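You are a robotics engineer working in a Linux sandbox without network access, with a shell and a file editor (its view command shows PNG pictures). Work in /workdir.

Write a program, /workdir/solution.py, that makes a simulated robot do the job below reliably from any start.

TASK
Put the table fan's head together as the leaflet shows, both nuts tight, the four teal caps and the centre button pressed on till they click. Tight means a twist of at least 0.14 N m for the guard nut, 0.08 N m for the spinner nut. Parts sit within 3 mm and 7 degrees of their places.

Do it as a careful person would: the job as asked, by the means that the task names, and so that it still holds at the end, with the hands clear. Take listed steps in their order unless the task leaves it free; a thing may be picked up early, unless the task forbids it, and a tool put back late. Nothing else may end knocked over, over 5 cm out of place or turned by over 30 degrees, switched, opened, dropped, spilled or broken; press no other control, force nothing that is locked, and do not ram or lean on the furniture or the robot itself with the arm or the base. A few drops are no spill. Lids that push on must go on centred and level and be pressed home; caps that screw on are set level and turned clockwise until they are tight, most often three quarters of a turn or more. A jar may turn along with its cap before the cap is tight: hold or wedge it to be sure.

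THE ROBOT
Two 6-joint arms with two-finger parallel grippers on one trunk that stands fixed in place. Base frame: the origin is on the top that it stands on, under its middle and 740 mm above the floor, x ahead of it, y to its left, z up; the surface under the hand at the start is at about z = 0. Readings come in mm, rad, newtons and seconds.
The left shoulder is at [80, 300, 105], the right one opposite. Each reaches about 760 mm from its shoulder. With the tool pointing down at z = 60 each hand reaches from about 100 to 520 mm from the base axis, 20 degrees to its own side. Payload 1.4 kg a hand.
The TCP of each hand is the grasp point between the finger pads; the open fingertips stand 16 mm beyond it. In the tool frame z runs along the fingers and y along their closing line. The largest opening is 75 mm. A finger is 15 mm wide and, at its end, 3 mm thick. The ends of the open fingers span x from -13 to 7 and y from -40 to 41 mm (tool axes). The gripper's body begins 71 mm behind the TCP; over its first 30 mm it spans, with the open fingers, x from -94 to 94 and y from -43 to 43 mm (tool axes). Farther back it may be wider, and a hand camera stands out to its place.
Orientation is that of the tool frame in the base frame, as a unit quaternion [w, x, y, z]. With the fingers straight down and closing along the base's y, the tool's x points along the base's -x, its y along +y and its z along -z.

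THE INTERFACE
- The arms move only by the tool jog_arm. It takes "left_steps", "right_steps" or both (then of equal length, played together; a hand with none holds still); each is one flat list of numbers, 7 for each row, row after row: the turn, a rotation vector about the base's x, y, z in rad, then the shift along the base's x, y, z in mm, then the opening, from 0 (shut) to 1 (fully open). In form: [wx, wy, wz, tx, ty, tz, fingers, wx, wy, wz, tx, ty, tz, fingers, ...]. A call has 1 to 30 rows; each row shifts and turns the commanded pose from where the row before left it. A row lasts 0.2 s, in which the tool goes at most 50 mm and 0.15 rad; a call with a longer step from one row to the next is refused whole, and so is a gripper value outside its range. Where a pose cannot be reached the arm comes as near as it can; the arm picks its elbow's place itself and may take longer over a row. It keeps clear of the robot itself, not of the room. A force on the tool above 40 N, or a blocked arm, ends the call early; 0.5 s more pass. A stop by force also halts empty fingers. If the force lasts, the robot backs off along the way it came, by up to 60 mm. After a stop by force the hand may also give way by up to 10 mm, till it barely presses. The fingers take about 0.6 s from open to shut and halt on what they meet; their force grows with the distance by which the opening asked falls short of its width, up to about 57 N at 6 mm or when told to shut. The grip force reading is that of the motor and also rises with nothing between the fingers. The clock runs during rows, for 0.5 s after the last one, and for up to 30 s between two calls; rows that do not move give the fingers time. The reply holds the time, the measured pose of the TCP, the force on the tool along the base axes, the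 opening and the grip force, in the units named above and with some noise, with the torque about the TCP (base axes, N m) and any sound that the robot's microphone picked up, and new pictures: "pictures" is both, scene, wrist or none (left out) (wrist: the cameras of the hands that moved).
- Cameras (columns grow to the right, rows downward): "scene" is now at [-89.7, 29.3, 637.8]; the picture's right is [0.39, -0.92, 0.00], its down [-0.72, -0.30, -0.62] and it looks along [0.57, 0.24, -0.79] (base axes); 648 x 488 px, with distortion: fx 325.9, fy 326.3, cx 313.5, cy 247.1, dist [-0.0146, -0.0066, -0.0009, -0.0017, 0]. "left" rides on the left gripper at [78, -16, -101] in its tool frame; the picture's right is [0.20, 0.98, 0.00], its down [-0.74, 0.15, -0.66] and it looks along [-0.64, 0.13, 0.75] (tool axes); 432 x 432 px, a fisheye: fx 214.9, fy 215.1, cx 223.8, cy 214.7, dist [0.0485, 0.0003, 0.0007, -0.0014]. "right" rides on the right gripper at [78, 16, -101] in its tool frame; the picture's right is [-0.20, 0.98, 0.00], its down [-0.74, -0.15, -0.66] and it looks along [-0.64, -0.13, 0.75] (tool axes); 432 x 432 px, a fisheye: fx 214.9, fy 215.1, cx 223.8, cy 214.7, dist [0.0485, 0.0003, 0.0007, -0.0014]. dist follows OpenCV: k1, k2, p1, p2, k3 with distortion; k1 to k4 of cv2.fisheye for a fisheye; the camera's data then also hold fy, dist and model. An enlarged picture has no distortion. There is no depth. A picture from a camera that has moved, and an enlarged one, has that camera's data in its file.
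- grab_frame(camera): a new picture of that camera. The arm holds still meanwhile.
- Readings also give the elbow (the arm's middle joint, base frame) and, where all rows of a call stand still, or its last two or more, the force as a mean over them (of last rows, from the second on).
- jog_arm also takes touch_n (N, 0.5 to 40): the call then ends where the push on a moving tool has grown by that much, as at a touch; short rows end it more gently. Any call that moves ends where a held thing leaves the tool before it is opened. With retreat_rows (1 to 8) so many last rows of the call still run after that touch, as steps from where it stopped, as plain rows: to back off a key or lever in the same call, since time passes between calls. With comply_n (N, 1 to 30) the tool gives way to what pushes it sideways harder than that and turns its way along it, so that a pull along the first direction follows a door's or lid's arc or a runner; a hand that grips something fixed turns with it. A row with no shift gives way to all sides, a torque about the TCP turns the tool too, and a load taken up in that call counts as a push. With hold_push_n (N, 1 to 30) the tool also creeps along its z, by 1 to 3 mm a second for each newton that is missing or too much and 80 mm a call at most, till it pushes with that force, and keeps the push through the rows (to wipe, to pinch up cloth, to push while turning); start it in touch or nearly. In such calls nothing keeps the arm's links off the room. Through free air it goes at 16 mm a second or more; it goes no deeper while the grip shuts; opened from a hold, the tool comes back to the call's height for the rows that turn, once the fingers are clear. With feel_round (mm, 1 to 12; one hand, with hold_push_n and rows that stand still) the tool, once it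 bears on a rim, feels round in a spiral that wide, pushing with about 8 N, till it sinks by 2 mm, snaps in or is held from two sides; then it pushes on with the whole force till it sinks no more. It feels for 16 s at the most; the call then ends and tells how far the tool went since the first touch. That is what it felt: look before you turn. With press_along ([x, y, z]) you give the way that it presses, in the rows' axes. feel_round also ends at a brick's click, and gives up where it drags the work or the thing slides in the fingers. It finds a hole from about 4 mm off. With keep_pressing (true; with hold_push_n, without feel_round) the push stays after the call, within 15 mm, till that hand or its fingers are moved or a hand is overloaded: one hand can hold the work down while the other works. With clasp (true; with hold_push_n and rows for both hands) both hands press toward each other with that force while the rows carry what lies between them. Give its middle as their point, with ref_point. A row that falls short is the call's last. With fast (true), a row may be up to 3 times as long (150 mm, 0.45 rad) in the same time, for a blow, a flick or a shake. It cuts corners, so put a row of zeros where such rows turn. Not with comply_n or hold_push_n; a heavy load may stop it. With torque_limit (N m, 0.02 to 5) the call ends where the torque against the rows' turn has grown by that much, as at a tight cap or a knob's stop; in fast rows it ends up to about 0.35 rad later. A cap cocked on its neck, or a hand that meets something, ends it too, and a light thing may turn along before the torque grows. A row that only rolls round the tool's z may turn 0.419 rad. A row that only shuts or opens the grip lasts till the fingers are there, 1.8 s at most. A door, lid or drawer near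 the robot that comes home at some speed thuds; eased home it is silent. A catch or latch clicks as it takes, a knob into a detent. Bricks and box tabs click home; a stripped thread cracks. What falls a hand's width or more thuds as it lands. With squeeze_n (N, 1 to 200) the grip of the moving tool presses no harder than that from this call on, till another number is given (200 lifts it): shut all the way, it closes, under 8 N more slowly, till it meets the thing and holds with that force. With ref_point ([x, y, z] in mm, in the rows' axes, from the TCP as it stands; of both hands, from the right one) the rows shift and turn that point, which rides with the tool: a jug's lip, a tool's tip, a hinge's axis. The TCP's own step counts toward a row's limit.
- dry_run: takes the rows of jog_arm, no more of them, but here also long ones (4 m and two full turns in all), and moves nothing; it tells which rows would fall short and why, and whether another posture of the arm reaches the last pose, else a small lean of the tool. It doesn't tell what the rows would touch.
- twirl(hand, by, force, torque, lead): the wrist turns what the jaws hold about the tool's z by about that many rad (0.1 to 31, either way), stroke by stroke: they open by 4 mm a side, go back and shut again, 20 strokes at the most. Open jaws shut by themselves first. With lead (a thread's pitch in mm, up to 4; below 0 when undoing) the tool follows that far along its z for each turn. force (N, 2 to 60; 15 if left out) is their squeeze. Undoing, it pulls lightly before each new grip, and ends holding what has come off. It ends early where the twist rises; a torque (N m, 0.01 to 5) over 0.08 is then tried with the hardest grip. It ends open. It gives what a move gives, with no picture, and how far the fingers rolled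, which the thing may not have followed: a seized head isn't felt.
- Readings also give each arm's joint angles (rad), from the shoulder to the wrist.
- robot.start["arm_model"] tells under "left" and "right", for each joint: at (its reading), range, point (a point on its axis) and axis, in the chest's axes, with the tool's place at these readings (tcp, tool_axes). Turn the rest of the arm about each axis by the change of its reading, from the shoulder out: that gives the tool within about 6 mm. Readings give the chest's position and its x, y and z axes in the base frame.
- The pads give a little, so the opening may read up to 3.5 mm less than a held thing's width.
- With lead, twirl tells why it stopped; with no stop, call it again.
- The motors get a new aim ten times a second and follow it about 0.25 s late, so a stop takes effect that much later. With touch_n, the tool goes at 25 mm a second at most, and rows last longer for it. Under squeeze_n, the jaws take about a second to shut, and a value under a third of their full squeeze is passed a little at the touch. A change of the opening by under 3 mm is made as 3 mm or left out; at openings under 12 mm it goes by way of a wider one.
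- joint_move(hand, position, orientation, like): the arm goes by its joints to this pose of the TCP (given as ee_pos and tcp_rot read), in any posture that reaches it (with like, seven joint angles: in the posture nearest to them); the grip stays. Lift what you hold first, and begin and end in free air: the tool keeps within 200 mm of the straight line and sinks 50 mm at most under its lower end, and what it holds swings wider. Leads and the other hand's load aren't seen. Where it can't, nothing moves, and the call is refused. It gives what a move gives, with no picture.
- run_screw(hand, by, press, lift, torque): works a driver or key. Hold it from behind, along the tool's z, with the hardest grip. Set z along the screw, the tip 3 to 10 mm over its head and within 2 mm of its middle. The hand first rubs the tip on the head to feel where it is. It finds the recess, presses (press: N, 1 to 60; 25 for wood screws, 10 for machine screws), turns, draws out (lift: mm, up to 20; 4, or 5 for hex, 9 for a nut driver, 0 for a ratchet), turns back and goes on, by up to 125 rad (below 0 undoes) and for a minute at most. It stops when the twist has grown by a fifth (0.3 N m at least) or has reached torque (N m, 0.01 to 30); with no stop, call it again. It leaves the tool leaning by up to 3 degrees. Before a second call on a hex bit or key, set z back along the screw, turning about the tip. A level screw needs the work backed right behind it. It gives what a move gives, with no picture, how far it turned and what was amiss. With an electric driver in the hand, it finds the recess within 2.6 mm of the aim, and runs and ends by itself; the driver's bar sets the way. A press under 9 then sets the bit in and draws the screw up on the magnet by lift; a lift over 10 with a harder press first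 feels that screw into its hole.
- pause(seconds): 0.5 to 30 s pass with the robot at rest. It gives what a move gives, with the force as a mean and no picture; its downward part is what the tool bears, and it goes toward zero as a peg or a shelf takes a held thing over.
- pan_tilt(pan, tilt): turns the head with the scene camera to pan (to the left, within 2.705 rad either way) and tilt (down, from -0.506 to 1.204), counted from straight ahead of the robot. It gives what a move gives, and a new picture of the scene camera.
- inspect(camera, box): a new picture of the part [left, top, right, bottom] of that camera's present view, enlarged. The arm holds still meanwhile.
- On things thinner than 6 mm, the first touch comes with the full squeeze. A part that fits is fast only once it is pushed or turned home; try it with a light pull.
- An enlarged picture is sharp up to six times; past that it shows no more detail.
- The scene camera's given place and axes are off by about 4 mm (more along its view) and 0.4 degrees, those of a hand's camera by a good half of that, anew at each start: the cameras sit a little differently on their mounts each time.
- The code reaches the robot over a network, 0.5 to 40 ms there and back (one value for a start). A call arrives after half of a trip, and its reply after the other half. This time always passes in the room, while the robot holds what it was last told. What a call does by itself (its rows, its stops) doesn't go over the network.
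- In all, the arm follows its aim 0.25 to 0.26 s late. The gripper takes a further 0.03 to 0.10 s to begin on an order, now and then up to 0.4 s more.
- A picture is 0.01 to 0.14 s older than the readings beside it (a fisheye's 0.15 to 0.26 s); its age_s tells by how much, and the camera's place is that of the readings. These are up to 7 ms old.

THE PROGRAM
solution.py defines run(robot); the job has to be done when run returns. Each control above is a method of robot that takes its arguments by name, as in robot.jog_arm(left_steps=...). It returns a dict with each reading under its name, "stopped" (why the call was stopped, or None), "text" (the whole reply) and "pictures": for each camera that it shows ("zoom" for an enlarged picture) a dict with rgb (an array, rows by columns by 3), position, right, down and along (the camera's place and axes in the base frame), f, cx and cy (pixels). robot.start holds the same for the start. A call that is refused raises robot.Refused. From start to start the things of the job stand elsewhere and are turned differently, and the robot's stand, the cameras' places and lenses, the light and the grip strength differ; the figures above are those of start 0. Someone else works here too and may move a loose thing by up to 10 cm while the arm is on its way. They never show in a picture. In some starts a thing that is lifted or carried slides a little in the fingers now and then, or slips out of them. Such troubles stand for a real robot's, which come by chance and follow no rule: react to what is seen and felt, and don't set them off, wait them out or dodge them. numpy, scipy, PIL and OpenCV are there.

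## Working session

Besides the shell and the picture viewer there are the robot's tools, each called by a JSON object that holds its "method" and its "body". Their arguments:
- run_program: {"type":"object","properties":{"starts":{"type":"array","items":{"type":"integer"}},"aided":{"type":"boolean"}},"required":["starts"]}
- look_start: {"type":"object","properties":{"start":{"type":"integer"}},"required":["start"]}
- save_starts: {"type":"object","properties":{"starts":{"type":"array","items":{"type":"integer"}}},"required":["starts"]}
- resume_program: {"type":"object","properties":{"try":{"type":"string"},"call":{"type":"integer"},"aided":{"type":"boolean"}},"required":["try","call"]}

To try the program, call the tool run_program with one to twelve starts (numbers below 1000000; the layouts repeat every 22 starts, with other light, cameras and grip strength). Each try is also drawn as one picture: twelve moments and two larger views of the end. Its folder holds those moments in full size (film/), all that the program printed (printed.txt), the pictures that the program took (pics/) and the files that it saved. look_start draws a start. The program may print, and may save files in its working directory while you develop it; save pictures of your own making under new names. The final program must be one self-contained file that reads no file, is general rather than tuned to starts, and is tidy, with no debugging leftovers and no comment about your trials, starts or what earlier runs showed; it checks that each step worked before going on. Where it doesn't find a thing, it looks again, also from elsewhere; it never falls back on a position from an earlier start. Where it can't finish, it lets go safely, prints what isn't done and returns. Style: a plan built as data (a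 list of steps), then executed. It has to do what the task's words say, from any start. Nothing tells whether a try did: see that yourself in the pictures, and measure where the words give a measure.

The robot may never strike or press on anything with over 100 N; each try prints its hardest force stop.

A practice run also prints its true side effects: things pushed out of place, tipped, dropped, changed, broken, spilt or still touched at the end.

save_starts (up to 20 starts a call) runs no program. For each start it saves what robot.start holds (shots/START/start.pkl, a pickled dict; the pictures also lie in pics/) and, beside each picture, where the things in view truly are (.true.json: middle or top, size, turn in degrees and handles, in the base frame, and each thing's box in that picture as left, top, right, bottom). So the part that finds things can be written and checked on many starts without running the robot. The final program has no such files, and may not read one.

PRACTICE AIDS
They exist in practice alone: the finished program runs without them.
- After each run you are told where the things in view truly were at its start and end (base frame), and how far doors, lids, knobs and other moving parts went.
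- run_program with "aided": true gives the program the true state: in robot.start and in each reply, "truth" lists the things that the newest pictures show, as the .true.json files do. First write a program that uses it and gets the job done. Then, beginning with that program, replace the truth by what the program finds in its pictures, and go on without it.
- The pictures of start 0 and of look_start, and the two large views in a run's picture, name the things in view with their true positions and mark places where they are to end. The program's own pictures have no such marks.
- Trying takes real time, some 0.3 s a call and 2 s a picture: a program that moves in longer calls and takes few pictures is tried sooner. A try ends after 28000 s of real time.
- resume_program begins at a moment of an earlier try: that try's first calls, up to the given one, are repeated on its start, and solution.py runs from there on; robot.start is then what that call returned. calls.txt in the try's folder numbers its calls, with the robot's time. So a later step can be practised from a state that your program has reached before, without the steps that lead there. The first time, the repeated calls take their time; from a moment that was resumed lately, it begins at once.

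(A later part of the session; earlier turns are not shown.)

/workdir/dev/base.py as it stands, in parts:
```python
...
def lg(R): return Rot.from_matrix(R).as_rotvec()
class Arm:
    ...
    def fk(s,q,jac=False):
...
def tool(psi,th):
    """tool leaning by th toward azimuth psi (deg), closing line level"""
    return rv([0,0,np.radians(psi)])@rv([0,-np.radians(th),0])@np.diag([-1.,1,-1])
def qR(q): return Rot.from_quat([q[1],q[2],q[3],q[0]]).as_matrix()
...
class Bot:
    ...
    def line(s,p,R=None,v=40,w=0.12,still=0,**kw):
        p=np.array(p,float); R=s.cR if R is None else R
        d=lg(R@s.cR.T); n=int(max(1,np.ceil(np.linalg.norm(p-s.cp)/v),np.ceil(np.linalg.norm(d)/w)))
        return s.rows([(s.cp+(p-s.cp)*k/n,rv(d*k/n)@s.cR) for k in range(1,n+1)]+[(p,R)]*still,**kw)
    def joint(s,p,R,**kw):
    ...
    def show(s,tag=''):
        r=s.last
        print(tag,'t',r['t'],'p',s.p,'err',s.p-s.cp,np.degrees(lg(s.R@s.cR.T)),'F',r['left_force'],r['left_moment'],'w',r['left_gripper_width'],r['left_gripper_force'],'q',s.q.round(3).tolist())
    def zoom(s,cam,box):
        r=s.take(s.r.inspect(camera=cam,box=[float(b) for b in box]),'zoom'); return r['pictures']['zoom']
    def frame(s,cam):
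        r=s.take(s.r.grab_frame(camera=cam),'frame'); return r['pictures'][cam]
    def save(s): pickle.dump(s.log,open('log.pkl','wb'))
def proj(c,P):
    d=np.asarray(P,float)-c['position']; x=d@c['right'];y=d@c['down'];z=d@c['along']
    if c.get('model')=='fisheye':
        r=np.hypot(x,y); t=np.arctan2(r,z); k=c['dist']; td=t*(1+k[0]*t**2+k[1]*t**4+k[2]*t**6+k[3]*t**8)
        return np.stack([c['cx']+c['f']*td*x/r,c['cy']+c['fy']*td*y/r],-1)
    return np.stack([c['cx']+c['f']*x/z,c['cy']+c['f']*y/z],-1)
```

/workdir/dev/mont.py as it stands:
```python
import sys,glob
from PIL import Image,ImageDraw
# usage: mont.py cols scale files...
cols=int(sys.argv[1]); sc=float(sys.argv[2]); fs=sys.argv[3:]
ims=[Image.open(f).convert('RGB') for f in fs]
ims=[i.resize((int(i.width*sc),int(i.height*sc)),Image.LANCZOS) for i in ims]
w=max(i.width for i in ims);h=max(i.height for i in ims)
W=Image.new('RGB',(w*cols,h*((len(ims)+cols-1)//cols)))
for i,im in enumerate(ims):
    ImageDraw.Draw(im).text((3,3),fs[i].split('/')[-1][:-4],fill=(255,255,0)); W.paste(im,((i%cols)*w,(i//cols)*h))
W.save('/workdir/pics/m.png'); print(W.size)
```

{"method": "run_program", "body": {"starts": [18]}}

```text
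start 18: the program ran to its end; ended at 28 s after 36 calls; force stops 0; side effects: none; picture: runs/006_start18/film.png
truly, at the start (base frame, mm): rear guard middle [676.0, 76.0, 35.0], turned -177.0 degrees; shaft spacer middle [535.0, 260.0, 24.0], turned -180.0 degrees; fan propeller middle [693.0, 269.0, 21.0], turned -89.0 degrees; front guard middle [181.0, 108.0, 32.0], turned 170.0 degrees; guard nut middle [490.0, 205.0, 17.0], turned 180.0 degrees; spinner nut middle [367.0, 167.0, 20.0], turned 132.0 degrees; guard cap middle [366.0, 267.0, 18.0], turned 90.0 degrees; guard cap middle [381.0, 214.0, 18.0], turned 148.0 degrees; guard cap middle [327.0, 218.0, 18.0], turned 170.0 degrees; guard cap middle [369.0, 99.0, 18.0], turned -123.0 degrees; centre button middle [234.0, 277.0, 18.0], turned 89.0 degrees; fan head leaflet middle [515.0, -165.0, 133.0], turned 176.0 degrees; fan job board middle [510.0, 145.0, 21.0], turned -180.0 degrees; fan housing middle [510.0, 100.0, 69.0], turned -180.0 degrees
truly, at the end (base frame, mm): rear guard middle [676.0, 76.0, 35.0], turned -177.0 degrees; fan propeller middle [693.0, 269.0, 21.0], turned -89.0 degrees; front guard middle [181.0, 108.0, 32.0], turned 170.0 degrees; guard nut middle [490.0, 205.0, 17.0], turned 180.0 degrees; spinner nut middle [367.0, 167.0, 20.0], turned 132.0 degrees; guard cap middle [366.0, 267.0, 18.0], turned 90.0 degrees; guard cap middle [381.0, 214.0, 18.0], turned 148.0 degrees; guard cap middle [327.0, 218.0, 18.0], turned 170.0 degrees; guard cap middle [369.0, 99.0, 18.0], turned -123.0 degrees; centre button middle [234.0, 277.0, 18.0], turned 89.0 degrees; fan head leaflet middle [515.0, -165.0, 133.0], turned 176.0 degrees; fan housing middle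 [510.0, 100.0, 69.0], turned -180.0 degrees; fan job board middle [510.0, 145.0, 21.0], turned -180.0 degrees
.56, 1.058, 1.651, 0.143]
[1, 0, 0] t 14.7 p [404.  249.6 200.5] err [-0.98 -0.38  0.49] [-0.19 -0.13 -0.17] F [-1.1, 0.1, -0.2] [-0.02, 0.0, 0.0] w 75.0 0.0 q [0.166, 0.005, 1.559, 1.058, 1.651, 0.143]
[-1, 0, 0] t 15.4 p [403.9 249.3 200.5] err [-0.08 -0.68  0.49] [-0.19 -0.13 -0.17] F [-0.2, 0.2, -0.3] [-0.06, 0.02, 0.0] w 75.0 0.2 q [0.166, 0.005, 1.559, 1.058, 1.651, 0.143]
[-1, 0, 0] t 16.1 p [403.9 249.5 200.5] err [ 0.92 -0.48  0.49] [-0.19 -0.13 -0.17] F [0.8, -0.2, 0.1] [0.02, 0.02, -0.03] w 75.0 0.0 q [0.166, 0.003, 1.56, 1.058, 1.651, 0.143]
[-1, 0, 0] t 16.8 p [403.1 249.8 199.2] err [ 1.12 -0.18 -0.81] [-0.11  0.1  -0.03] F [0.8, 0.0, -0.1] [0.02, 0.02, 0.0] w 75.0 0.0 q [0.166, 0.003, 1.564, 1.058, 1.651, 0.143]
[-1, 0, 0] t 17.5 p [402.8 249.5 199.7] err [ 1.82 -0.48 -0.31] [-0.11 -0.02 -0.03] F [0.4, 0.0, 0.3] [0.0, 0.02, -0.01] w 75.0 0.0 q [0.166, 0.002, 1.564, 1.058, 1.651, 0.143]
[-1, 0, 0] t 18.2 p [401.1 249.7 199.2] err [ 1.12 -0.28 -0.81] [-0.08  0.1  -0.14] F [1.1, -0.3, -0.1] [-0.02, -0.01, -0.01] w 75.0 0.1 q [0.168, -0.002, 1.571, 1.058, 1.651, 0.145]
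[ 0.28 -0.25  2.05 -0.22  0.38 -0.95] 0
pose t 24.1 p [381.5  61.6 338.8] err [ 1.53  1.59 -1.19] [0.13 0.29 0.15] F [-1.5, 1.1, -1.3] [-0.02, 0.0, 0.03] w 75.0 0.0 q [0.276, -0.251, 2.044, -0.215, 0.372, -0.955]
[ 0.22 -0.03  1.82 -0.21  0.31  0.62] 0
pose t 27.3 p [380.1  59.3 340.3] err [ 0.1 -0.7  0.3] [ 0.01 -0.21 -0.05] F [-0.3, -0.2, 0.2] [0.03, -0.03, 0.01] w 75.0 0.0 q [0.218, -0.031, 1.812, -0.208, 0.309, 0.613]
[ 0.27 -0.2   2.26 -0.49  0.37 -2.06] 94.60133902412989
taken
{'position': array([313.5, 155. , 284.6]), 'right': array([ 0.68,  0.06, -0.73]), 'down': array([0.49, 0.7 , 0.52]), 'along': array([ 0.55, -0.71,  0.45]), 'f': 569.0, 'cx': 212.0, 'cy': 184.1, 'age_s': 0.197, 'rgb': (432, 432, 3)}
shut t 28.5 p [380.1  59.5 340.7] err [ 0.1 -0.5  0.7] [ 0.01 -0.06 -0.04] F [0.4, 0.4, -0.2] [-0.02, -0.01, 0.01] w 0.0 43.4 q [0.216, -0.031, 1.812, -0.209, 0.311, 0.616]
{'position': array([313.5, 155. , 284.9]), 'right': array([ 0.68,  0.06, -0.73]), 'down': array([0.49, 0.71, 0.51]), 'along': array([ 0.55, -0.71,  0.45]), 'f': 1255.2, 'cx': 220.5, 'cy': 328.7, 'age_s': 0.204, 'rgb': (432, 432, 3)}
{'position': array([313.5, 155. , 284.9]), 'right': array([ 0.68,  0.06, -0.73]), 'down': array([0.49, 0.71, 0.51]), 'along': array([ 0.55, -0.71,  0.45]), 'f': 677.6, 'cx': 898.9, 'cy': 299.2, 'age_s': 0.19, 'rgb': (432, 432, 3)}
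3.15 times; it has an f, cx and cy of its own
```

```bash
cd /workdir; head -22 runs/006_start18/printed.txt | cut -c1-120; ls runs/006_start18/pics/*.png; python3 dev/mont.py 2 1.3 $(ls runs/006_start18/pics/*zoom.png | head -4)
```

```text
start t 0.0 p [397.7 296.6 114.4] err [0. 0. 0.] [0. 0. 0.] F [0.1, 0.1, -0.1] [-0.02, -0.02, 0.01] w 75.0 0.1 q [0.007,
up t 1.6 p [402.1 249.8 199.4] err [ 2.12 -0.18 -0.61] [-0.05  0.35 -0.25] F [-0.2, 0.6, 0.0] [0.01, 0.03, -0.04] w 75.0
still t 2.7 p [402.1 249.9 199.4] err [ 2.12 -0.08 -0.61] [-0.16  0.35 -0.28] F [0.0, -0.8, 1.4] [0.01, 0.03, 0.02] w 75
still t 3.8 p [402.1 249.8 199.4] err [ 2.12 -0.18 -0.61] [-0.16  0.35 -0.28] F [-0.2, 0.1, 0.3] [-0.01, 0.02, 0.0] w 75
[0, 0, -1] t 4.5 p [402.1 249.9 198.5] err [ 2.12 -0.08 -0.51] [-0.16  0.35 -0.28] F [0.4, -0.5, 0.3] [-0.01, 0.02, -0.0
[0, 0, -1] t 5.2 p [401.1 249.9 196.4] err [ 1.12 -0.08 -1.61] [-0.05  0.46 -0.25] F [1.4, -0.1, -0.4] [-0.01, 0.03, -0.
[0, 0, -1] t 5.9 p [401.1 249.7 195.7] err [ 1.12 -0.28 -1.31] [ 0.03  0.35 -0.11] F [0.5, 0.8, -0.2] [-0.02, 0.05, -0.0
[0, 0, -1] t 6.7 p [401.1 250.  195.7] err [ 1.12  0.02 -0.31] [-0.08  0.35 -0.14] F [0.2, 0.0, -0.3] [0.0, 0.02, 0.03] 
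[0, 0, -1] t 7.4 p [400.6 250.2 194.8] err [ 0.62  0.22 -0.21] [-0.08  0.21 -0.14] F [0.8, -0.6, -0.3] [-0.02, 0.04, -0.
[0, 0, 1] t 8.1 p [400.6 250.2 194.7] err [ 0.62  0.22 -1.31] [-0.08  0.21 -0.14] F [0.2, 0.2, -1.2] [0.02, 0.03, -0.01]
[0, 0, 1] t 8.8 p [400.4 251.1 195.1] err [ 0.42  1.12 -1.91] [-0.14  0.21  0.08] F [-0.7, -0.6, -1.6] [0.01, 0.03, 0.02
[0, 0, 1] t 9.5 p [400.3 250.2 196.1] err [ 0.32  0.22 -1.91] [-0.08  0.21 -0.14] F [0.3, 0.0, 0.0] [0.01, -0.02, 0.0] w
[0, 0, 1] t 10.2 p [400.6 250.  197.9] err [ 0.62  0.02 -1.11] [-0.08 -0.02 -0.14] F [-0.4, -0.1, 0.6] [-0.01, 0.0, -0.0
[0, 0, 1] t 11.1 p [399.6 249.7 199.3] err [-0.38 -0.28 -0.71] [-0.08  0.1  -0.14] F [-1.2, 0.0, -1.3] [0.0, -0.01, -0.0
[1, 0, 0] t 11.8 p [399.9 250.  199.7] err [-1.08  0.02 -0.31] [-0.08  0.1  -0.14] F [-0.9, 0.4, -1.2] [0.06, 0.0, -0.01
[1, 0, 0] t 12.5 p [401.1 249.9 200.3] err [-0.88 -0.08  0.29] [-0.19 -0.13 -0.17] F [0.5, 0.2, -0.6] [-0.01, -0.04, 0.0
[1, 0, 0] t 13.2 p [402.1 249.8 200.5] err [-0.88 -0.18  0.49] [-0.19 -0.13 -0.17] F [0.9, 0.1, -0.5] [0.0, 0.01, -0.04]
[1, 0, 0] t 13.9 p [403.5 249.2 200.4] err [-0.48 -0.78  0.39] [-0.19 -0.13 -0.17] F [-2.5, -0.5, -1.8] [0.0, 0.01, -0.0
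[1, 0, 0] t 14.7 p [404.  249.6 200.5] err [-0.98 -0.38  0.49] [-0.19 -0.13 -0.17] F [-1.1, 0.1, -0.2] [-0.02, 0.0, 0.0]
[-1, 0, 0] t 15.4 p [403.9 249.3 200.5] err [-0.08 -0.68  0.49] [-0.19 -0.13 -0.17] F [-0.2, 0.2, -0.3] [-0.06, 0.02, 0.
[-1, 0, 0] t 16.1 p [403.9 249.5 200.5] err [ 0.92 -0.48  0.49] [-0.19 -0.13 -0.17] F [0.8, -0.2, 0.1] [0.02, 0.02, -0.0
[-1, 0, 0] t 16.8 p [403.1 249.8 199.2] err [ 1.12 -0.18 -0.81] [-0.11  0.1  -0.03] F [0.8, 0.0, -0.1] [0.02, 0.02, 0.0]
runs/006_start18/pics/000_left.png
runs/006_start18/pics/000_right.png
runs/006_start18/pics/000_scene.png
runs/006_start18/pics/027_scene.png
runs/006_start18/pics/029_zoom.png
runs/006_start18/pics/030_zoom.png
runs/006_start18/pics/033_zoom.png
runs/006_start18/pics/034_zoom.png
runs/006_start18/pics/035_left.png
runs/006_start18/pics/036_zoom.png
runs/006_start18/pics/038_left.png
runs/006_start18/pics/039_zoom.png
runs/006_start18/pics/040_zoom.png
(1684, 1268)
```

View /workdir/pics/m.png

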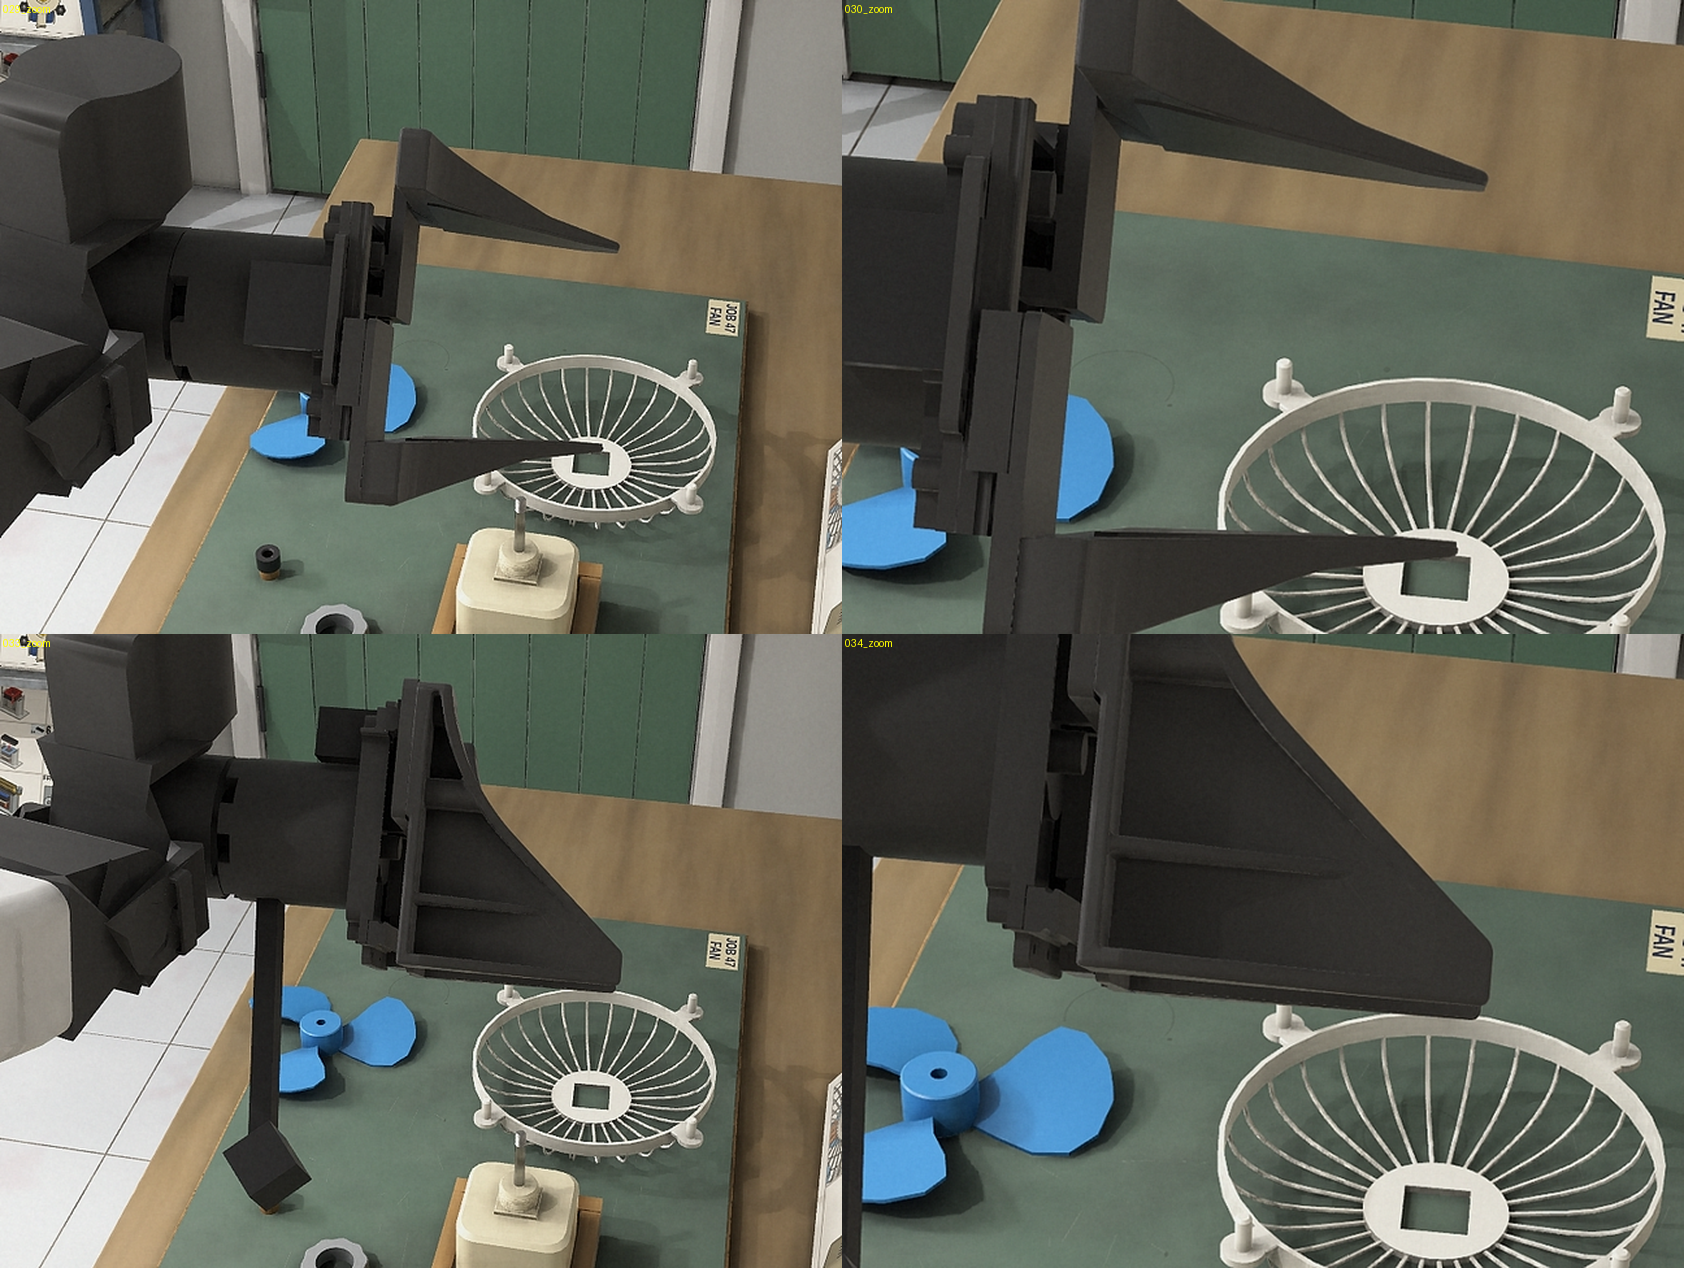

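```bash
cd /workdir; cd runs/006_start18/pics; python3 /workdir/dev/mont.py 4 1.0 035_left.png 036_zoom.png 038_left.png 039_zoom.png; cat 034_zoom.json 030_zoom.json 038_left.json 039_zoom.json; python3 - <<'E'
import pickle
L=pickle.load(open('../log.pkl','rb'))
for e in L[-9:]: print(e['tag'],{k:v for k,v in e.items() if k in('t','left_ee_pos','left_tcp_rot','left_joint angles')})
print(L[-4].keys())
E
```

```text
(1728, 432)
{"position": [-72.4, 17.7, 663.1], "right": [0.198, -0.9802, 0.0], "down": [-0.554, -0.1119, -0.8249], "along": [0.8086, 0.1634, -0.5652], "f": 2029.2, "cx": 256.9, "cy": 209.8, "age_s": 0.022}{"position": [-72.4, 17.7, 663.1], "right": [0.1981, -0.9802, 0.0], "down": [-0.554, -0.1119, -0.8249], "along": [0.8086, 0.1634, -0.5652], "f": 2029.2, "cx": 256.9, "cy": 209.8, "age_s": 0.017}{"position": [313.5, 155.0, 284.9], "right": [0.6787, 0.0639, -0.7317], "down": [0.4875, 0.706, 0.5138], "along": [0.5494, -0.7054, 0.448], "f": 214.9, "cx": 223.8, "cy": 214.7, "fy": 215.1, "dist": [0.0485, 0.0003, 0.0007, -0.0014], "model": "fisheye", "age_s": 0.194}{"position": [313.5, 155.0, 284.9], "right": [0.6787, 0.0639, -0.7317], "down": [0.4875, 0.706, 0.5138], "along": [0.5494, -0.7054, 0.4479], "f": 1255.2, "cx": 220.5, "cy": 328.7, "age_s": 0.204}jog {'t': 27.3, 'left_ee_pos': [380.1, 59.3, 340.3], 'left_tcp_rot': [0.354, 0.296, 0.642, -0.612], 'left_joint angles': [0.218, -0.031, 0.0, 1.812, -0.208, 0.309, 0.613]}
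zoom {}
zoom {}
frame {}
zoom {}
jog {'t': 28.5, 'left_ee_pos': [380.1, 59.5, 340.7], 'left_tcp_rot': [0.353, 0.295, 0.642, -0.612], 'left_joint angles': [0.216, -0.031, 0.0, 1.812, -0.209, 0.311, 0.616]}
frame {}
zoom {}
zoom {}
dict_keys(['stopped', 'text', 't', 'left_ee_pos', 'left_tcp_rot', 'left_force', 'left_mean force', 'left_moment', 'left_gripper_width', 'left_gripper_force', 'left_joint angles', 'left_elbow', 'right_ee_pos', 'right_tcp_rot', 'right_force', 'right_mean force', 'right_moment', 'right_gripper_width', 'right_gripper_force', 'right_joint angles', 'right_elbow', "left joints allow a turn about the tool's z of", 'chest position', 'chest axes', 'head pan, tilt', 'tag', 'cp', 'cR'])
```

View /workdir/pics/m.png

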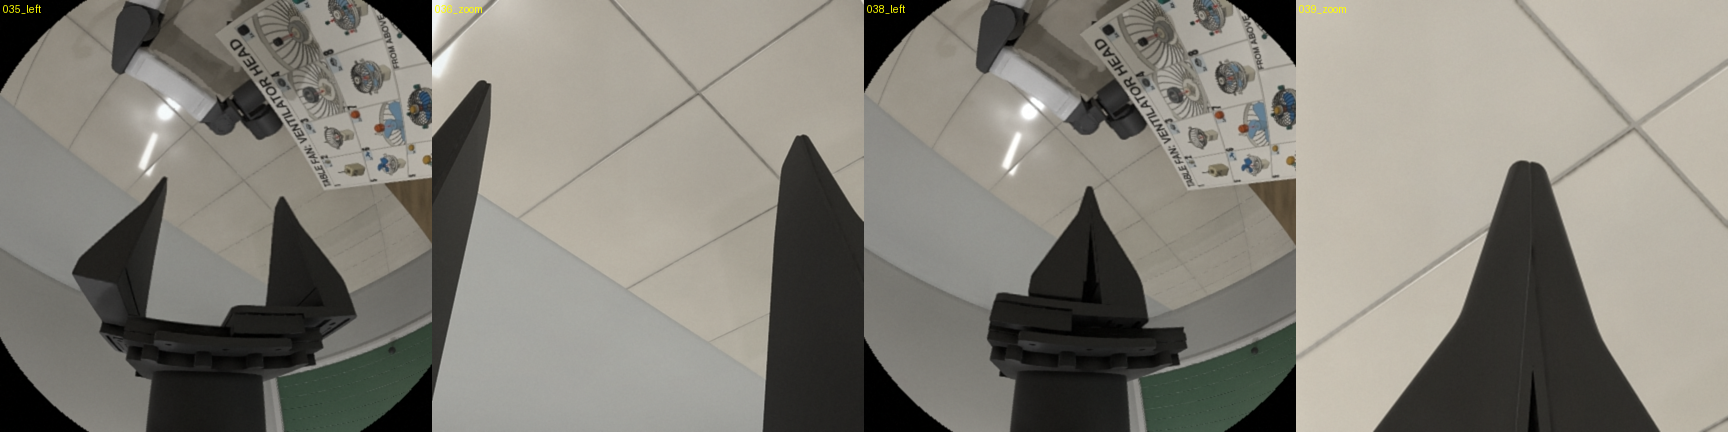

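```bash
cd /workdir; python3 - <<'E'
import sys; sys.path.insert(0,'dev')
from base import *
for s in range(0,20,2):
    d=pickle.load(open(f'shots/{s}/start.pkl','rb'))
    c=d['pictures']['left']; R=qR(d['left_tcp_rot']); p=np.array(d['left_ee_pos'])
    A=Arm(d); q=np.array(d['left_joint angles'])[[0,1,3,4,5,6]]
    pf,Rf=A.fk(q); p0,R0=A.fk(np.array([0,.5,1.2,1,1.57,0]))
    print(s,R.T@(c['position']-p),(R.T@c['right']).round(3).tolist(),(R.T@c['along']).round(3).tolist(),pf-p,np.degrees(lg(Rf@R.T)),p0,np.degrees(lg(R0)))
E
cat >> dev/base.py <<'E'
def cam_now(b):
    c=dict(b.r.start['pictures']['left']); st=b.r.start
    R0=qR(st['left_tcp_rot']); p0=np.array(st['left_ee_pos']); D=b.R@R0.T
    for k in('right','down','along'): c[k]=D@c[k]
    c['position']=b.p+D@(c['position']-p0); return c
def zoom_at(b,P,rad):
    c=cam_now(b); P=np.array(P,float); v=P-c['position']; v/=np.linalg.norm(v)
    a=np.cross(v,c['down']); a/=np.linalg.norm(a); d=np.cross(v,a)
    u=proj(c,[P+rad*(a*np.cos(t)+d*np.sin(t)) for t in np.arange(8)*np.pi/4])
    return b.zoom('left',np.clip(np.r_[u.min(0),u.max(0)],0,431))
E
cat > dev/e2.py <<'E'
def run(robot):
    b=Bot(robot)
    T={t['name']:np.array(t['centre']) for t in robot.start['truth']}
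    print(T)
    H=np.array([510,100,0.])
    def go(p,d,th):
        az=np.degrees(np.arctan2(p[1]-300,p[0]-60)); b.joint(p,tool(az+d,th)); b.line(b.cp,still=1); b.show('at')
    go([440,260,150],0,20); b.frame('left')
    go([510,100,165],0,30); b.frame('left'); zoom_at(b,H+[0,0,100],45); zoom_at(b,H+[0,0,60],80)
    go([510,100,165],40,35); b.frame('left'); zoom_at(b,H+[0,0,100],45)
    go([510,100,165],-40,35); b.frame('left'); zoom_at(b,H+[0,0,100],45)
    go([640,110,165],0,60); b.frame('left'); zoom_at(b,T['rear guard'],105); zoom_at(b,T['rear guard']-[0,0,22],40); zoom_at(b,T['rear guard']+[-66,66,15],25)
    go([640,260,140],0,60); b.frame('left'); zoom_at(b,T['fan propeller'],80); zoom_at(b,T['fan propeller'],28)
    go([540,260,80],0,30); b.frame('left'); zoom_at(b,T['shaft spacer'],25); zoom_at(b,T['guard nut'],35)
    go([380,200,80],0,0); b.frame('left'); zoom_at(b,T['spinner nut'],25); zoom_at(b,[381,214,18],25)
    go([234,277,80],0,0); b.frame('left'); zoom_at(b,T['centre button'],45)
    go([234,277,70],0,45); b.frame('left'); zoom_at(b,T['centre button'],45)
    go([220,130,150],0,0); b.frame('left'); zoom_at(b,T['front guard'],115); zoom_at(b,T['front guard']+[0,0,20],35)
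    b.save()
E
cat dev/base.py dev/e2.py > solution.py
```

```text
0 [ 77.32 -15.71 -99.88] [0.202, 0.979, -0.002] [-0.643, 0.134, 0.755] [-0.1  -0.01 -0.27] [ 0.07  0.09 -0.11] [520.15 299.73 128.31] [  0.01 154.71  -0.07]
2 [ 78.   -17.5  -99.48] [0.204, 0.979, -0.001] [-0.643, 0.135, 0.754] [0.16 0.17 0.27] [ 0.01 -0.09  0.11] [520.36 299.83 128.56] [  0.02 154.7   -0.07]
4 [ 78.54 -17.21 -99.65] [0.205, 0.979, -0.0] [-0.643, 0.135, 0.753] [ 0.2  -0.22 -0.13] [ 0.07 -0.03  0.  ] [520.19 299.64 128.35] [  0.01 154.7   -0.06]
6 [ 77.3  -16.6  -99.51] [0.203, 0.979, -0.001] [-0.644, 0.134, 0.754] [-0.17 -0.5   0.  ] [ 0.01  0.03 -0.  ] [520.29 299.77 128.58] [  0.02 154.71  -0.07]
8 [ 77.37 -17.05 -99.11] [0.204, 0.979, 0.001] [-0.643, 0.133, 0.754] [-0.02 -0.09  0.11] [-0.03 -0.03 -0.  ] [520.25 299.84 128.5 ] [  0.02 154.7   -0.06]
10 [ 78.41 -15.3  -99.41] [0.204, 0.979, 0.001] [-0.644, 0.134, 0.753] [-0.05 -0.37 -0.18] [ 0.02 -0.04 -0.  ] [520.13 299.65 128.53] [  0.02 154.69  -0.07]
12 [ 78.2  -17.2  -99.54] [0.203, 0.979, -0.002] [-0.642, 0.134, 0.755] [-0.26 -0.25 -0.13] [0.02 0.08 0.01] [520.05 299.83 128.59] [  0.   154.69  -0.06]
14 [ 76.85 -16.35 -99.46] [0.203, 0.979, -0.001] [-0.641, 0.134, 0.755] [ 0.11  0.32 -0.05] [ 0.02  0.08 -0.  ] [520.45 299.86 128.67] [  0.02 154.7   -0.06]
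16 [ 78.52 -15.3  -99.51] [0.203, 0.979, 0.0] [-0.641, 0.133, 0.756] [ 0.04 -0.29  0.28] [0.03 0.08 0.  ] [520.13 299.73 128.62] [  0.01 154.69  -0.06]
18 [ 77.57 -15.65 -99.28] [0.204, 0.979, 0.0] [-0.644, 0.134, 0.753] [ 0.34  0.09 -0.09] [ 0.08 -0.03  0.  ] [520.29 299.95 128.59] [  0.01 154.7   -0.05]
```

{"method": "run_program", "body": {"starts": [18], "aided": true}}

```text
start 18: the program ran to its end; ended at 29 s after 50 calls; force stops 0; side effects: none; picture: runs/007_start18/film.png
truly, at the start (base frame, mm): rear guard middle [676.0, 76.0, 35.0], turned -177.0 degrees; shaft spacer middle [535.0, 260.0, 24.0], turned -180.0 degrees; fan propeller middle [693.0, 269.0, 21.0], turned -89.0 degrees; front guard middle [181.0, 108.0, 32.0], turned 170.0 degrees; guard nut middle [490.0, 205.0, 17.0], turned 180.0 degrees; spinner nut middle [367.0, 167.0, 20.0], turned 132.0 degrees; guard cap middle [366.0, 267.0, 18.0], turned 90.0 degrees; guard cap middle [381.0, 214.0, 18.0], turned 148.0 degrees; guard cap middle [327.0, 218.0, 18.0], turned 170.0 degrees; guard cap middle [369.0, 99.0, 18.0], turned -123.0 degrees; centre button middle [234.0, 277.0, 18.0], turned 89.0 degrees; fan head leaflet middle [515.0, -165.0, 133.0], turned 176.0 degrees; fan job board middle [510.0, 145.0, 21.0], turned -180.0 degrees; fan housing middle [510.0, 100.0, 69.0], turned -180.0 degrees
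truly, at the end (base frame, mm): rear guard middle [676.0, 76.0, 35.0], turned -177.0 degrees; front guard middle [181.0, 108.0, 32.0], turned 170.0 degrees; guard nut middle [490.0, 205.0, 17.0], turned 180.0 degrees; spinner nut middle [367.0, 167.0, 20.0], turned 132.0 degrees; guard cap middle [366.0, 267.0, 18.0], turned 90.0 degrees; guard cap middle [381.0, 214.0, 18.0], turned 148.0 degrees; guard cap middle [327.0, 218.0, 18.0], turned 170.0 degrees; guard cap middle [369.0, 99.0, 18.0], turned -123.0 degrees; centre button middle [234.0, 277.0, 18.0], turned 89.0 degrees; fan head leaflet middle [515.0, -165.0, 133.0], turned 176.0 degrees; fan housing middle [510.0, 100.0, 69.0], turned -180.0 degrees; fan job board middle [510.0, 145.0, 21.0], turned -180.0 degrees
{'rear guard': array([676.,  76.,  35.]), 'shaft spacer': array([535., 260.,  24.]), 'fan propeller': array([693., 269.,  21.]), 'front guard': array([181., 108.,  32.]), 'guard nut': array([490., 205.,  17.]), 'spinner nut': array([367., 167.,  20.]), 'guard cap': array([369.,  99.,  18.]), 'centre button': array([234., 277.,  18.]), 'fan head leaflet': array([ 515., -165.,  133.]), 'fan job board': array([510., 145.,  21.]), 'fan housing': array([510., 100.,  69.])}
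at t 2.1 p [440.9 259.4 150. ] err [ 0.9 -0.6  0. ] [-0.12  0.29  0.17] F [0.3, -0.9, 1.5] [0.01, 0.03, 0.03] w 75.0 0.0 q [0.106, 0.281, 1.4, 1.115, 1.571, 0.003]
at t 4.5 p [509.4 101.8 164.5] err [-0.6  1.8 -0.5] [-0.28 -0.29  0.23] F [-0.2, 0.4, -0.3] [0.01, 0.02, 0.0] w 75.0 0.1 q [0.415, 0.579, 0.956, 1.073, 1.569, 0.002]
at t 7.3 p [509.6 100.3 164.9] err [-0.39  0.3  -0.1 ] [-0.24 -0.07  0.04] F [-0.8, 0.1, 0.3] [0.04, 0.0, 0.0] w 75.0 0.1 q [0.503, 0.618, 0.902, 1.159, 1.984, 0.686]
at t 11.3 p [510.  100.  164.2] err [ 0.  -0.  -0.8] [ 0.2  -0.07  0.23] F [0.8, 0.0, -0.8] [0.02, 0.01, -0.01] w 75.0 0.0 q [0.335, 0.621, 0.897, 1.159, 1.161, -0.681]
at t 14.4 p [640.3 108.4 165.3] err [ 0.3 -1.6  0.3] [ 0.12 -0.05 -0.26] F [0.1, -0.6, 1.0] [0.01, -0.02, -0.02] w 75.0 0.0 q [0.318, 0.618, 1.18, 0.298, 1.567, -0.003]
at t 16.7 p [640.3 263.7 135.2] err [ 0.31  3.7  -4.79] [0.19 0.51 0.21] F [1.2, -0.4, 0.0] [0.01, 0.0, 0.0] w 75.0 0.1 q [0.063, 0.504, 1.47, 0.129, 1.569, -0.003]
at t 19.2 p [540.4 260.1  82.2] err [0.4 0.1 2.2] [ 0.04 -0.16  0.15] F [-0.3, -0.4, 0.7] [0.0, -0.06, 0.02] w 75.0 0.0 q [0.084, 0.508, 1.398, 0.71, 1.574, 0.002]
at t 21.7 p [380.  199.8  77.2] err [ 0.  -0.2 -2.8] [-0.03  0.58  0.22] F [-0.6, 0.6, 0.2] [-0.01, 0.0, 0.01] w 75.0 0.0 q [0.302, 0.433, 1.487, 1.23, 1.567, 0.002]
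at t 24.2 p [231.5 277.1  78.6] err [-2.47  0.09 -1.4 ] [ 0.23 -0.01 -0.04] F [0.2, 0.3, -0.9] [0.02, 0.01, 0.02] w 75.0 0.1 q [0.134, -0.195, 2.185, 1.152, 1.574, 0.002]
at t 26.3 p [227.4 278.5  78.7] err [-6.58  1.5   8.74] [ 4.22 29.99  0.12] F [0.7, -0.7, 0.7] [0.03, -0.02, -0.02] w 75.0 0.1 q [0.133, -0.478, 2.358, 1.005, 1.578, 0.002]
at t 29.0 p [220.1 201.4 141.4] err [ 0.12 71.38 -8.58] [ 7.13  9.22 16.01] F [-0.6, 0.9, -0.6] [0.01, -0.02, 0.0] w 75.0 0.0 q [0.546, 0.028, 1.787, 1.529, 1.566, 0.009]
```

```bash
cd /workdir; cd runs/007_start18/pics; python3 /workdir/dev/mont.py 4 1.1 $(ls *zoom.png)
```

```text
(1900, 2375)
```

View /workdir/pics/m.png

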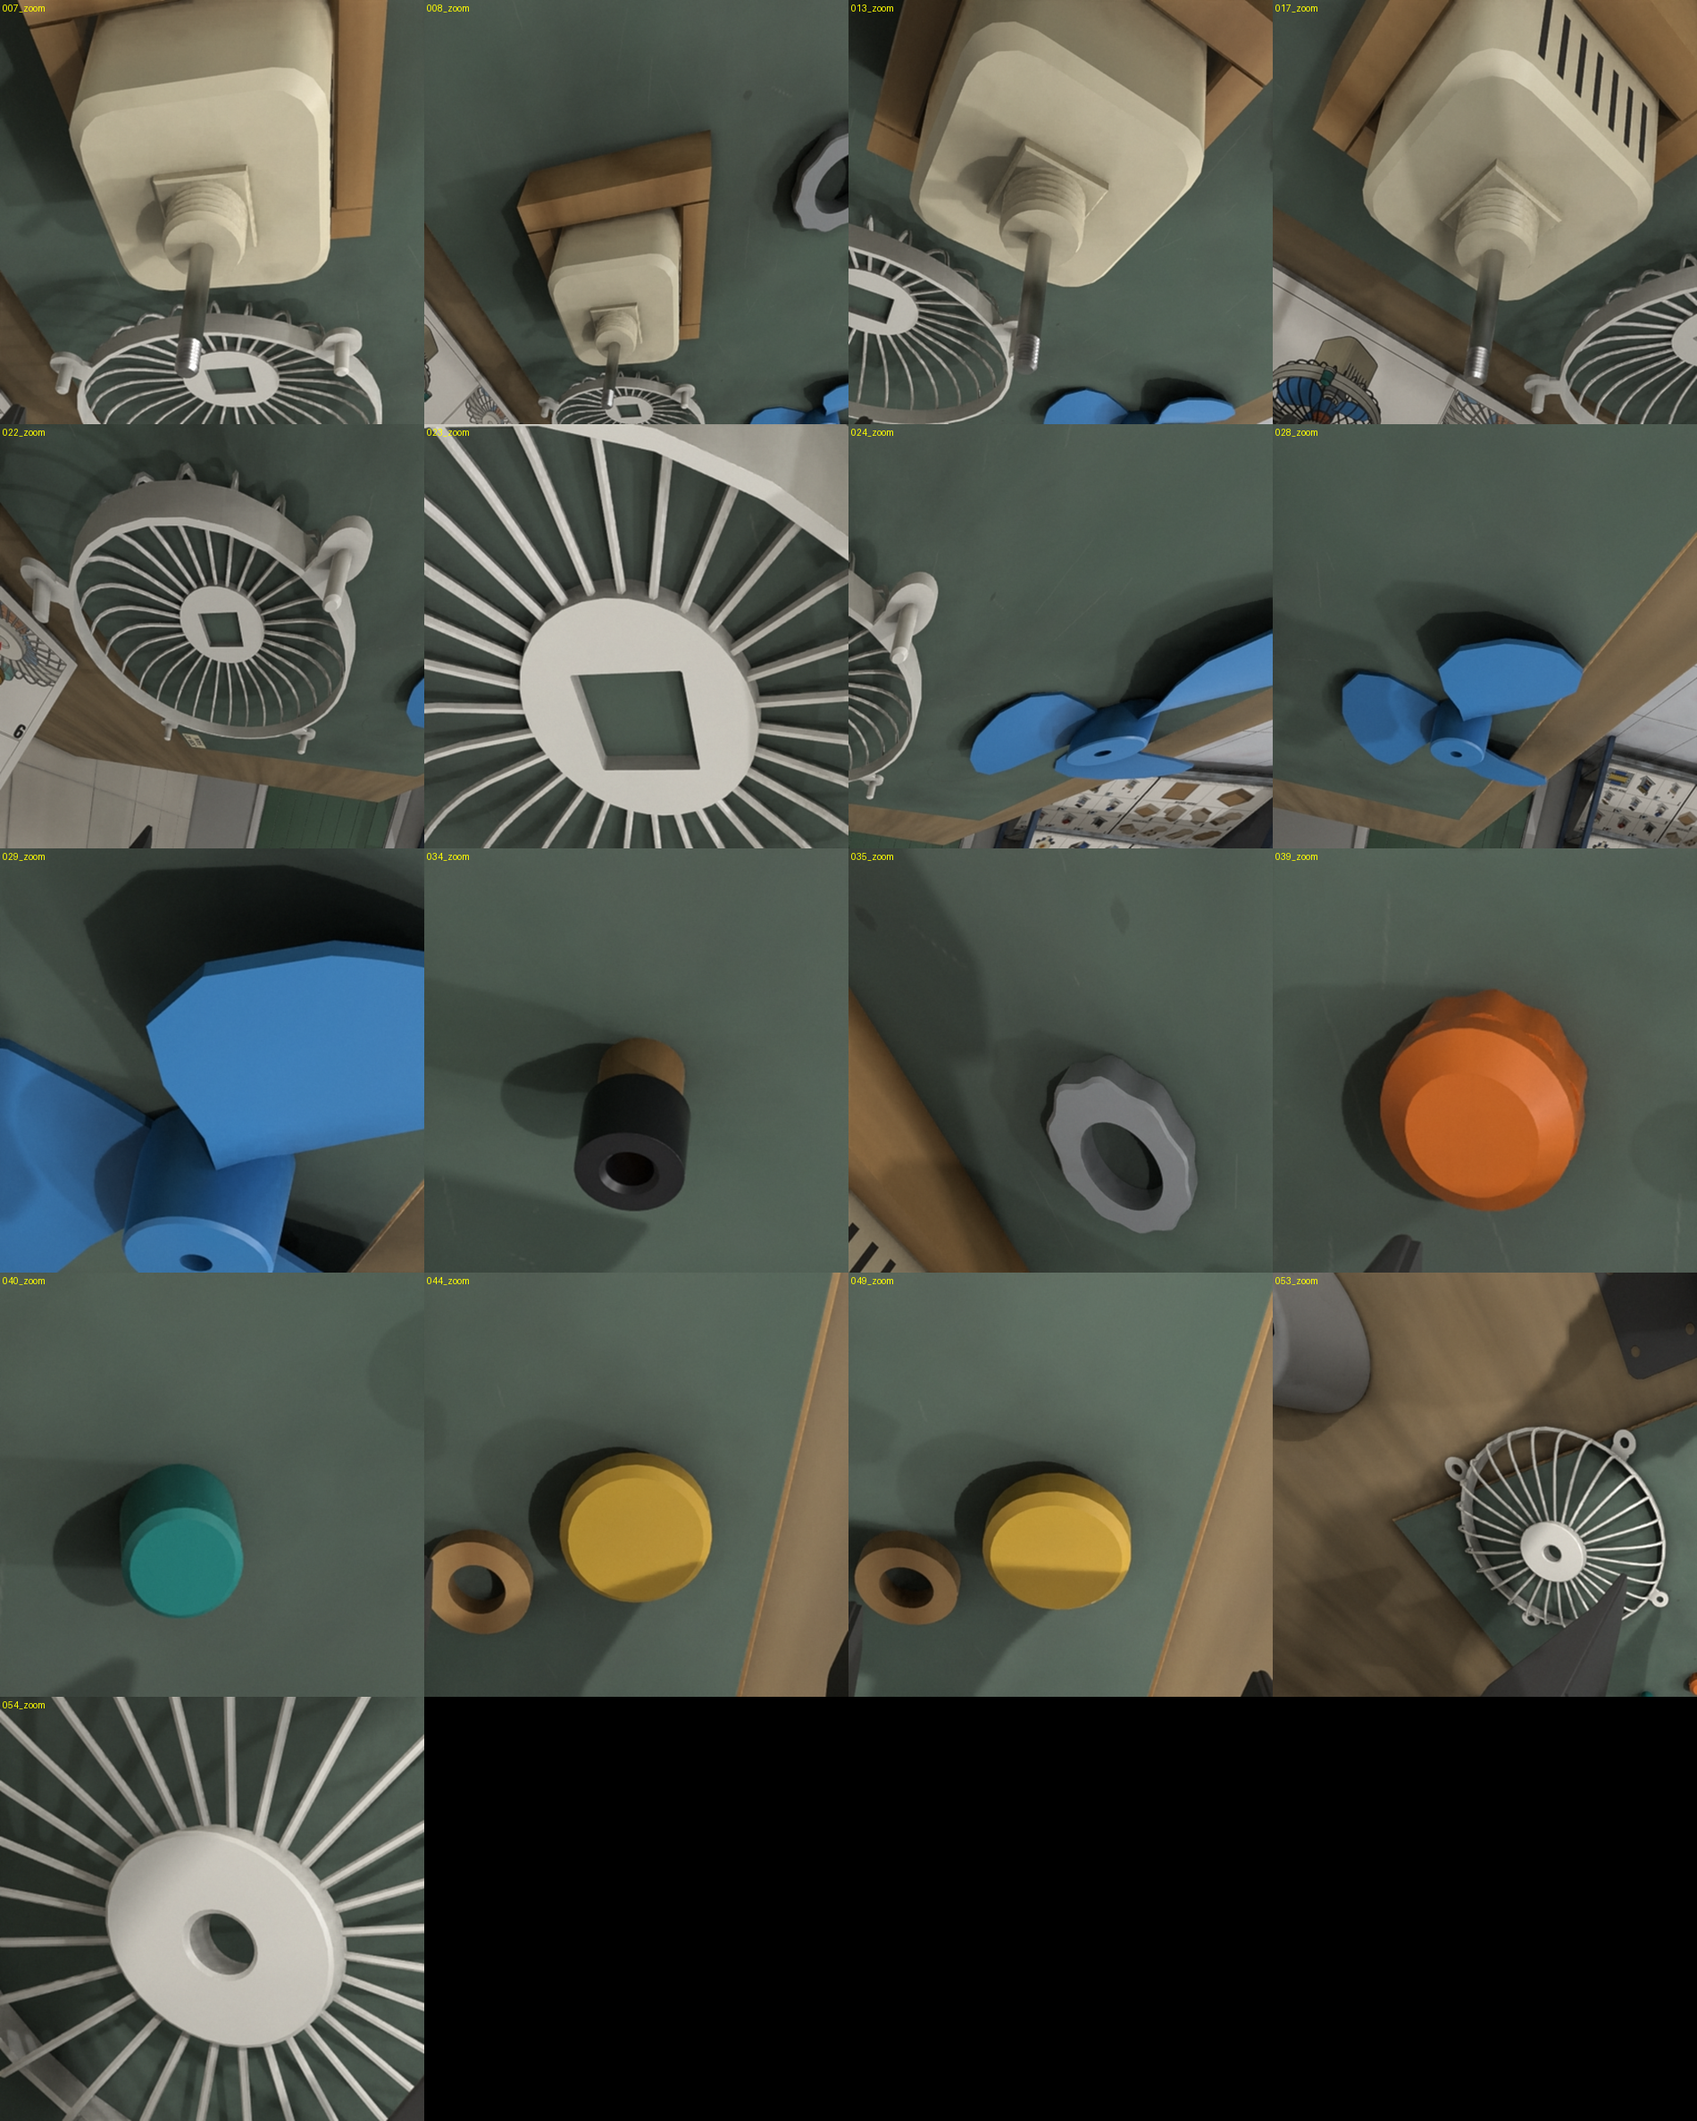

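```bash
cd /workdir; python3 - <<'E'
import json,numpy as np
np.set_printoptions(precision=1,suppress=True)
def cam(f):
    c=json.load(open(f)); return {k:np.array(v) for k,v in c.items()}
def ray(c,u,v): return c['along']+c['right']*(u-c['cx'])/c['f']+c['down']*(v-c['cy'])/c['f']
def atz(c,u,v,z): d=ray(c,u,v); return c['position']+d*(z-c['position'][2])/d[2]
def onaxis(c,u,v,xy):
    d=ray(c,u,v); t=(xy-c['position'][:2])@d[:2]/(d[:2]@d[:2]); return c['position']+d*t
P='runs/003_start0/pics/'
c=cam(P+'002_zoom.json'); top=atz(c,349,101,126); print('shaft top',top); xy=top[:2]
print('collar top',onaxis(c,333,186,xy)); b=onaxis(c,325,209,xy); print('boss',b)
for u in [(300,181),(365,196),(354,238),(286,222)]: print(atz(c,*u,b[2])[:2]-xy)
print('body top',onaxis(c,323,216,xy))
for u in [(229,168),(459,230),(403,396),(157,325)]: print('holder',atz(c,*u,41)[:2]-xy)
c=cam(P+'003_zoom.json'); h=atz(c,307,299,14); print('rear hub',h)
for u in [(284,274),(342,289),(331,326),(271,311),(240,295),(374,303)]: print(atz(c,*u,14)-h)
pins=np.array([atz(c,*u,59) for u in [(210,86),(523,155),(465,343),(127,262)]]); print(pins-pins.mean(0),pins.mean(0))
for u,p in zip([(206,116),(514,183),(456,373),(123,290)],pins): print('lug',onaxis(c,*u,p[:2]))
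c=cam(P+'004_zoom.json'); h=atz(c,338,663-488,53); print('front hub',h)
for u in [(285,663),(393,663),(322,663),(354,663)]: print(atz(c,u[0],u[1]-488,53)-h)
for z in (14,):
  e=np.array([atz(c,u[0],u[1]-488,z) for u in [(285,527),(534,678),(384,918),(121,739)]]); print(e-e.mean(0),e.mean(0),np.linalg.norm(e-e.mean(0),axis=1))
for u in [(365,918),(405,918),(376,918),(392,918)]: print(atz(c,u[0],u[1]-488,14)-e[2])
c=cam(P+'005_zoom.json'); h=atz(c,358,620-488,31); print('prop',h)
for u in [(970,620),(1042,620),(1000,620),(1013,620)]: print(atz(c,u[0]-648,u[1]-488,31)-h)
c=cam('runs/006_start18/pics/034_zoom.json')
import pickle,sys; sys.path.insert(0,'dev')
from base import qR
R=qR([0.354, 0.296, 0.642, -0.612]); p=np.array([380.1,59.3,340.3])
print('finger outline, near finger')
for u,y in [((1492,955),-39),((1490,1000),-39),((1480,935),-39),((1280,725),-45),((1230,645),-47),((1085,965),-62)]:
    d=R.T@ray(c,(u[0]-842)/1.3,(u[1]-634)/1.3); o=R.T@(c['position']-p); print(o+d*(y-o[1])/d[1])
c=cam('runs/006_start18/pics/033_zoom.json')
for u,y in [((450,686),-50),((403,682),-50),((620,955),-39),((620,985),-39),((223,1160),-30),((265,1212),-30),((311,1175),-30),((270,1120),-30),((255,900),0),((283,900),0),((316,708),0),((360,965),-43),((225,758),0)]:
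    d=R.T@ray(c,(u[0])/1.3,(u[1]-634)/1.3); o=R.T@(c['position']-p); print(u,o+d*(y-o[1])/d[1])
E
```

```text
shaft top [505.7  94.5 126. ]
collar top [505.9  93.3  87.3]
boss [505.8  94.2  75.9]
[10.4 11.6]
[ 11.8 -11.7]
[-10.  -13.4]
[-11.5  10.6]
body top [505.8  94.3  72.5]
holder [44.5 43.2]
holder [ 45.5 -45.1]
holder [-42.5 -45.8]
holder [-43.4  43.6]
rear hub [770.7  75.7  14. ]
[12.7 12.4  0. ]
[ 12.  -11.8   0. ]
[-13.5 -12.8   0. ]
[-13.4  11.8   0. ]
[-8.  25.9  0. ]
[  8.  -25.9   0. ]
[[ 63.8  63.9   0. ]
 [ 64.8 -64.4   0. ]
 [-63.8 -64.4   0. ]
 [-64.8  64.9   0. ]] [769.2  76.6  59. ]
lug [833.1 139.4  45. ]
lug [834.   11.9  45.9]
lug [705.4  11.7  45.1]
lug [704.5 140.8  46. ]
front hub [219.3  67.8  53. ]
[-8.3 20.   0. ]
[  8.7 -20.7   0. ]
[-2.5  6.   0. ]
[ 2.5 -6.   0. ]
[[ 77.9  47.7  -0. ]
 [ 47.  -77.1   0. ]
 [-77.1 -47.6  -0. ]
 [-47.8  76.9  -0. ]] [218.7  66.9  14. ] [91.4 90.3 90.6 90.6]
[-2.9  6.9  0. ]
[ 3.2 -7.6  0. ]
[-1.2  2.9  0. ]
[ 1.2 -2.9  0. ]
prop [640.3 220.1  31. ]
[-5.7 13.7  0. ]
[  5.7 -13.7   0. ]
[-1.   2.3  0. ]
[ 1.1 -2.7  0. ]
finger outline, near finger
[ -1.87 -39.    16.21]
[  6.92 -39.    16.35]
[ -5.63 -39.    13.66]
[-44.   -45.   -27.55]
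[-58.83 -47.   -38.09]
[  4.74 -62.   -60.69]
(450, 686) [-94.7  -50.   -50.52]
(403, 682) [-95.36 -50.   -67.44]
(620, 955) [ -2.84 -39.    15.55]
(620, 985) [  7.9  -39.    16.19]
(223, 1160) [  82.58  -30.   -126.53]
(265, 1212) [ 100.66  -30.   -109.43]
(311, 1175) [ 85.66 -30.   -93.02]
(270, 1120) [  66.43  -30.   -109.72]
(255, 900) [ -15.76    0.   -127.47]
(283, 900) [ -16.42    0.   -116.28]
(316, 708) [ -92.76    0.   -107.92]
(360, 965) [  6.54 -43.   -77.63]
(225, 758) [ -71.24    0.   -143.12]
```

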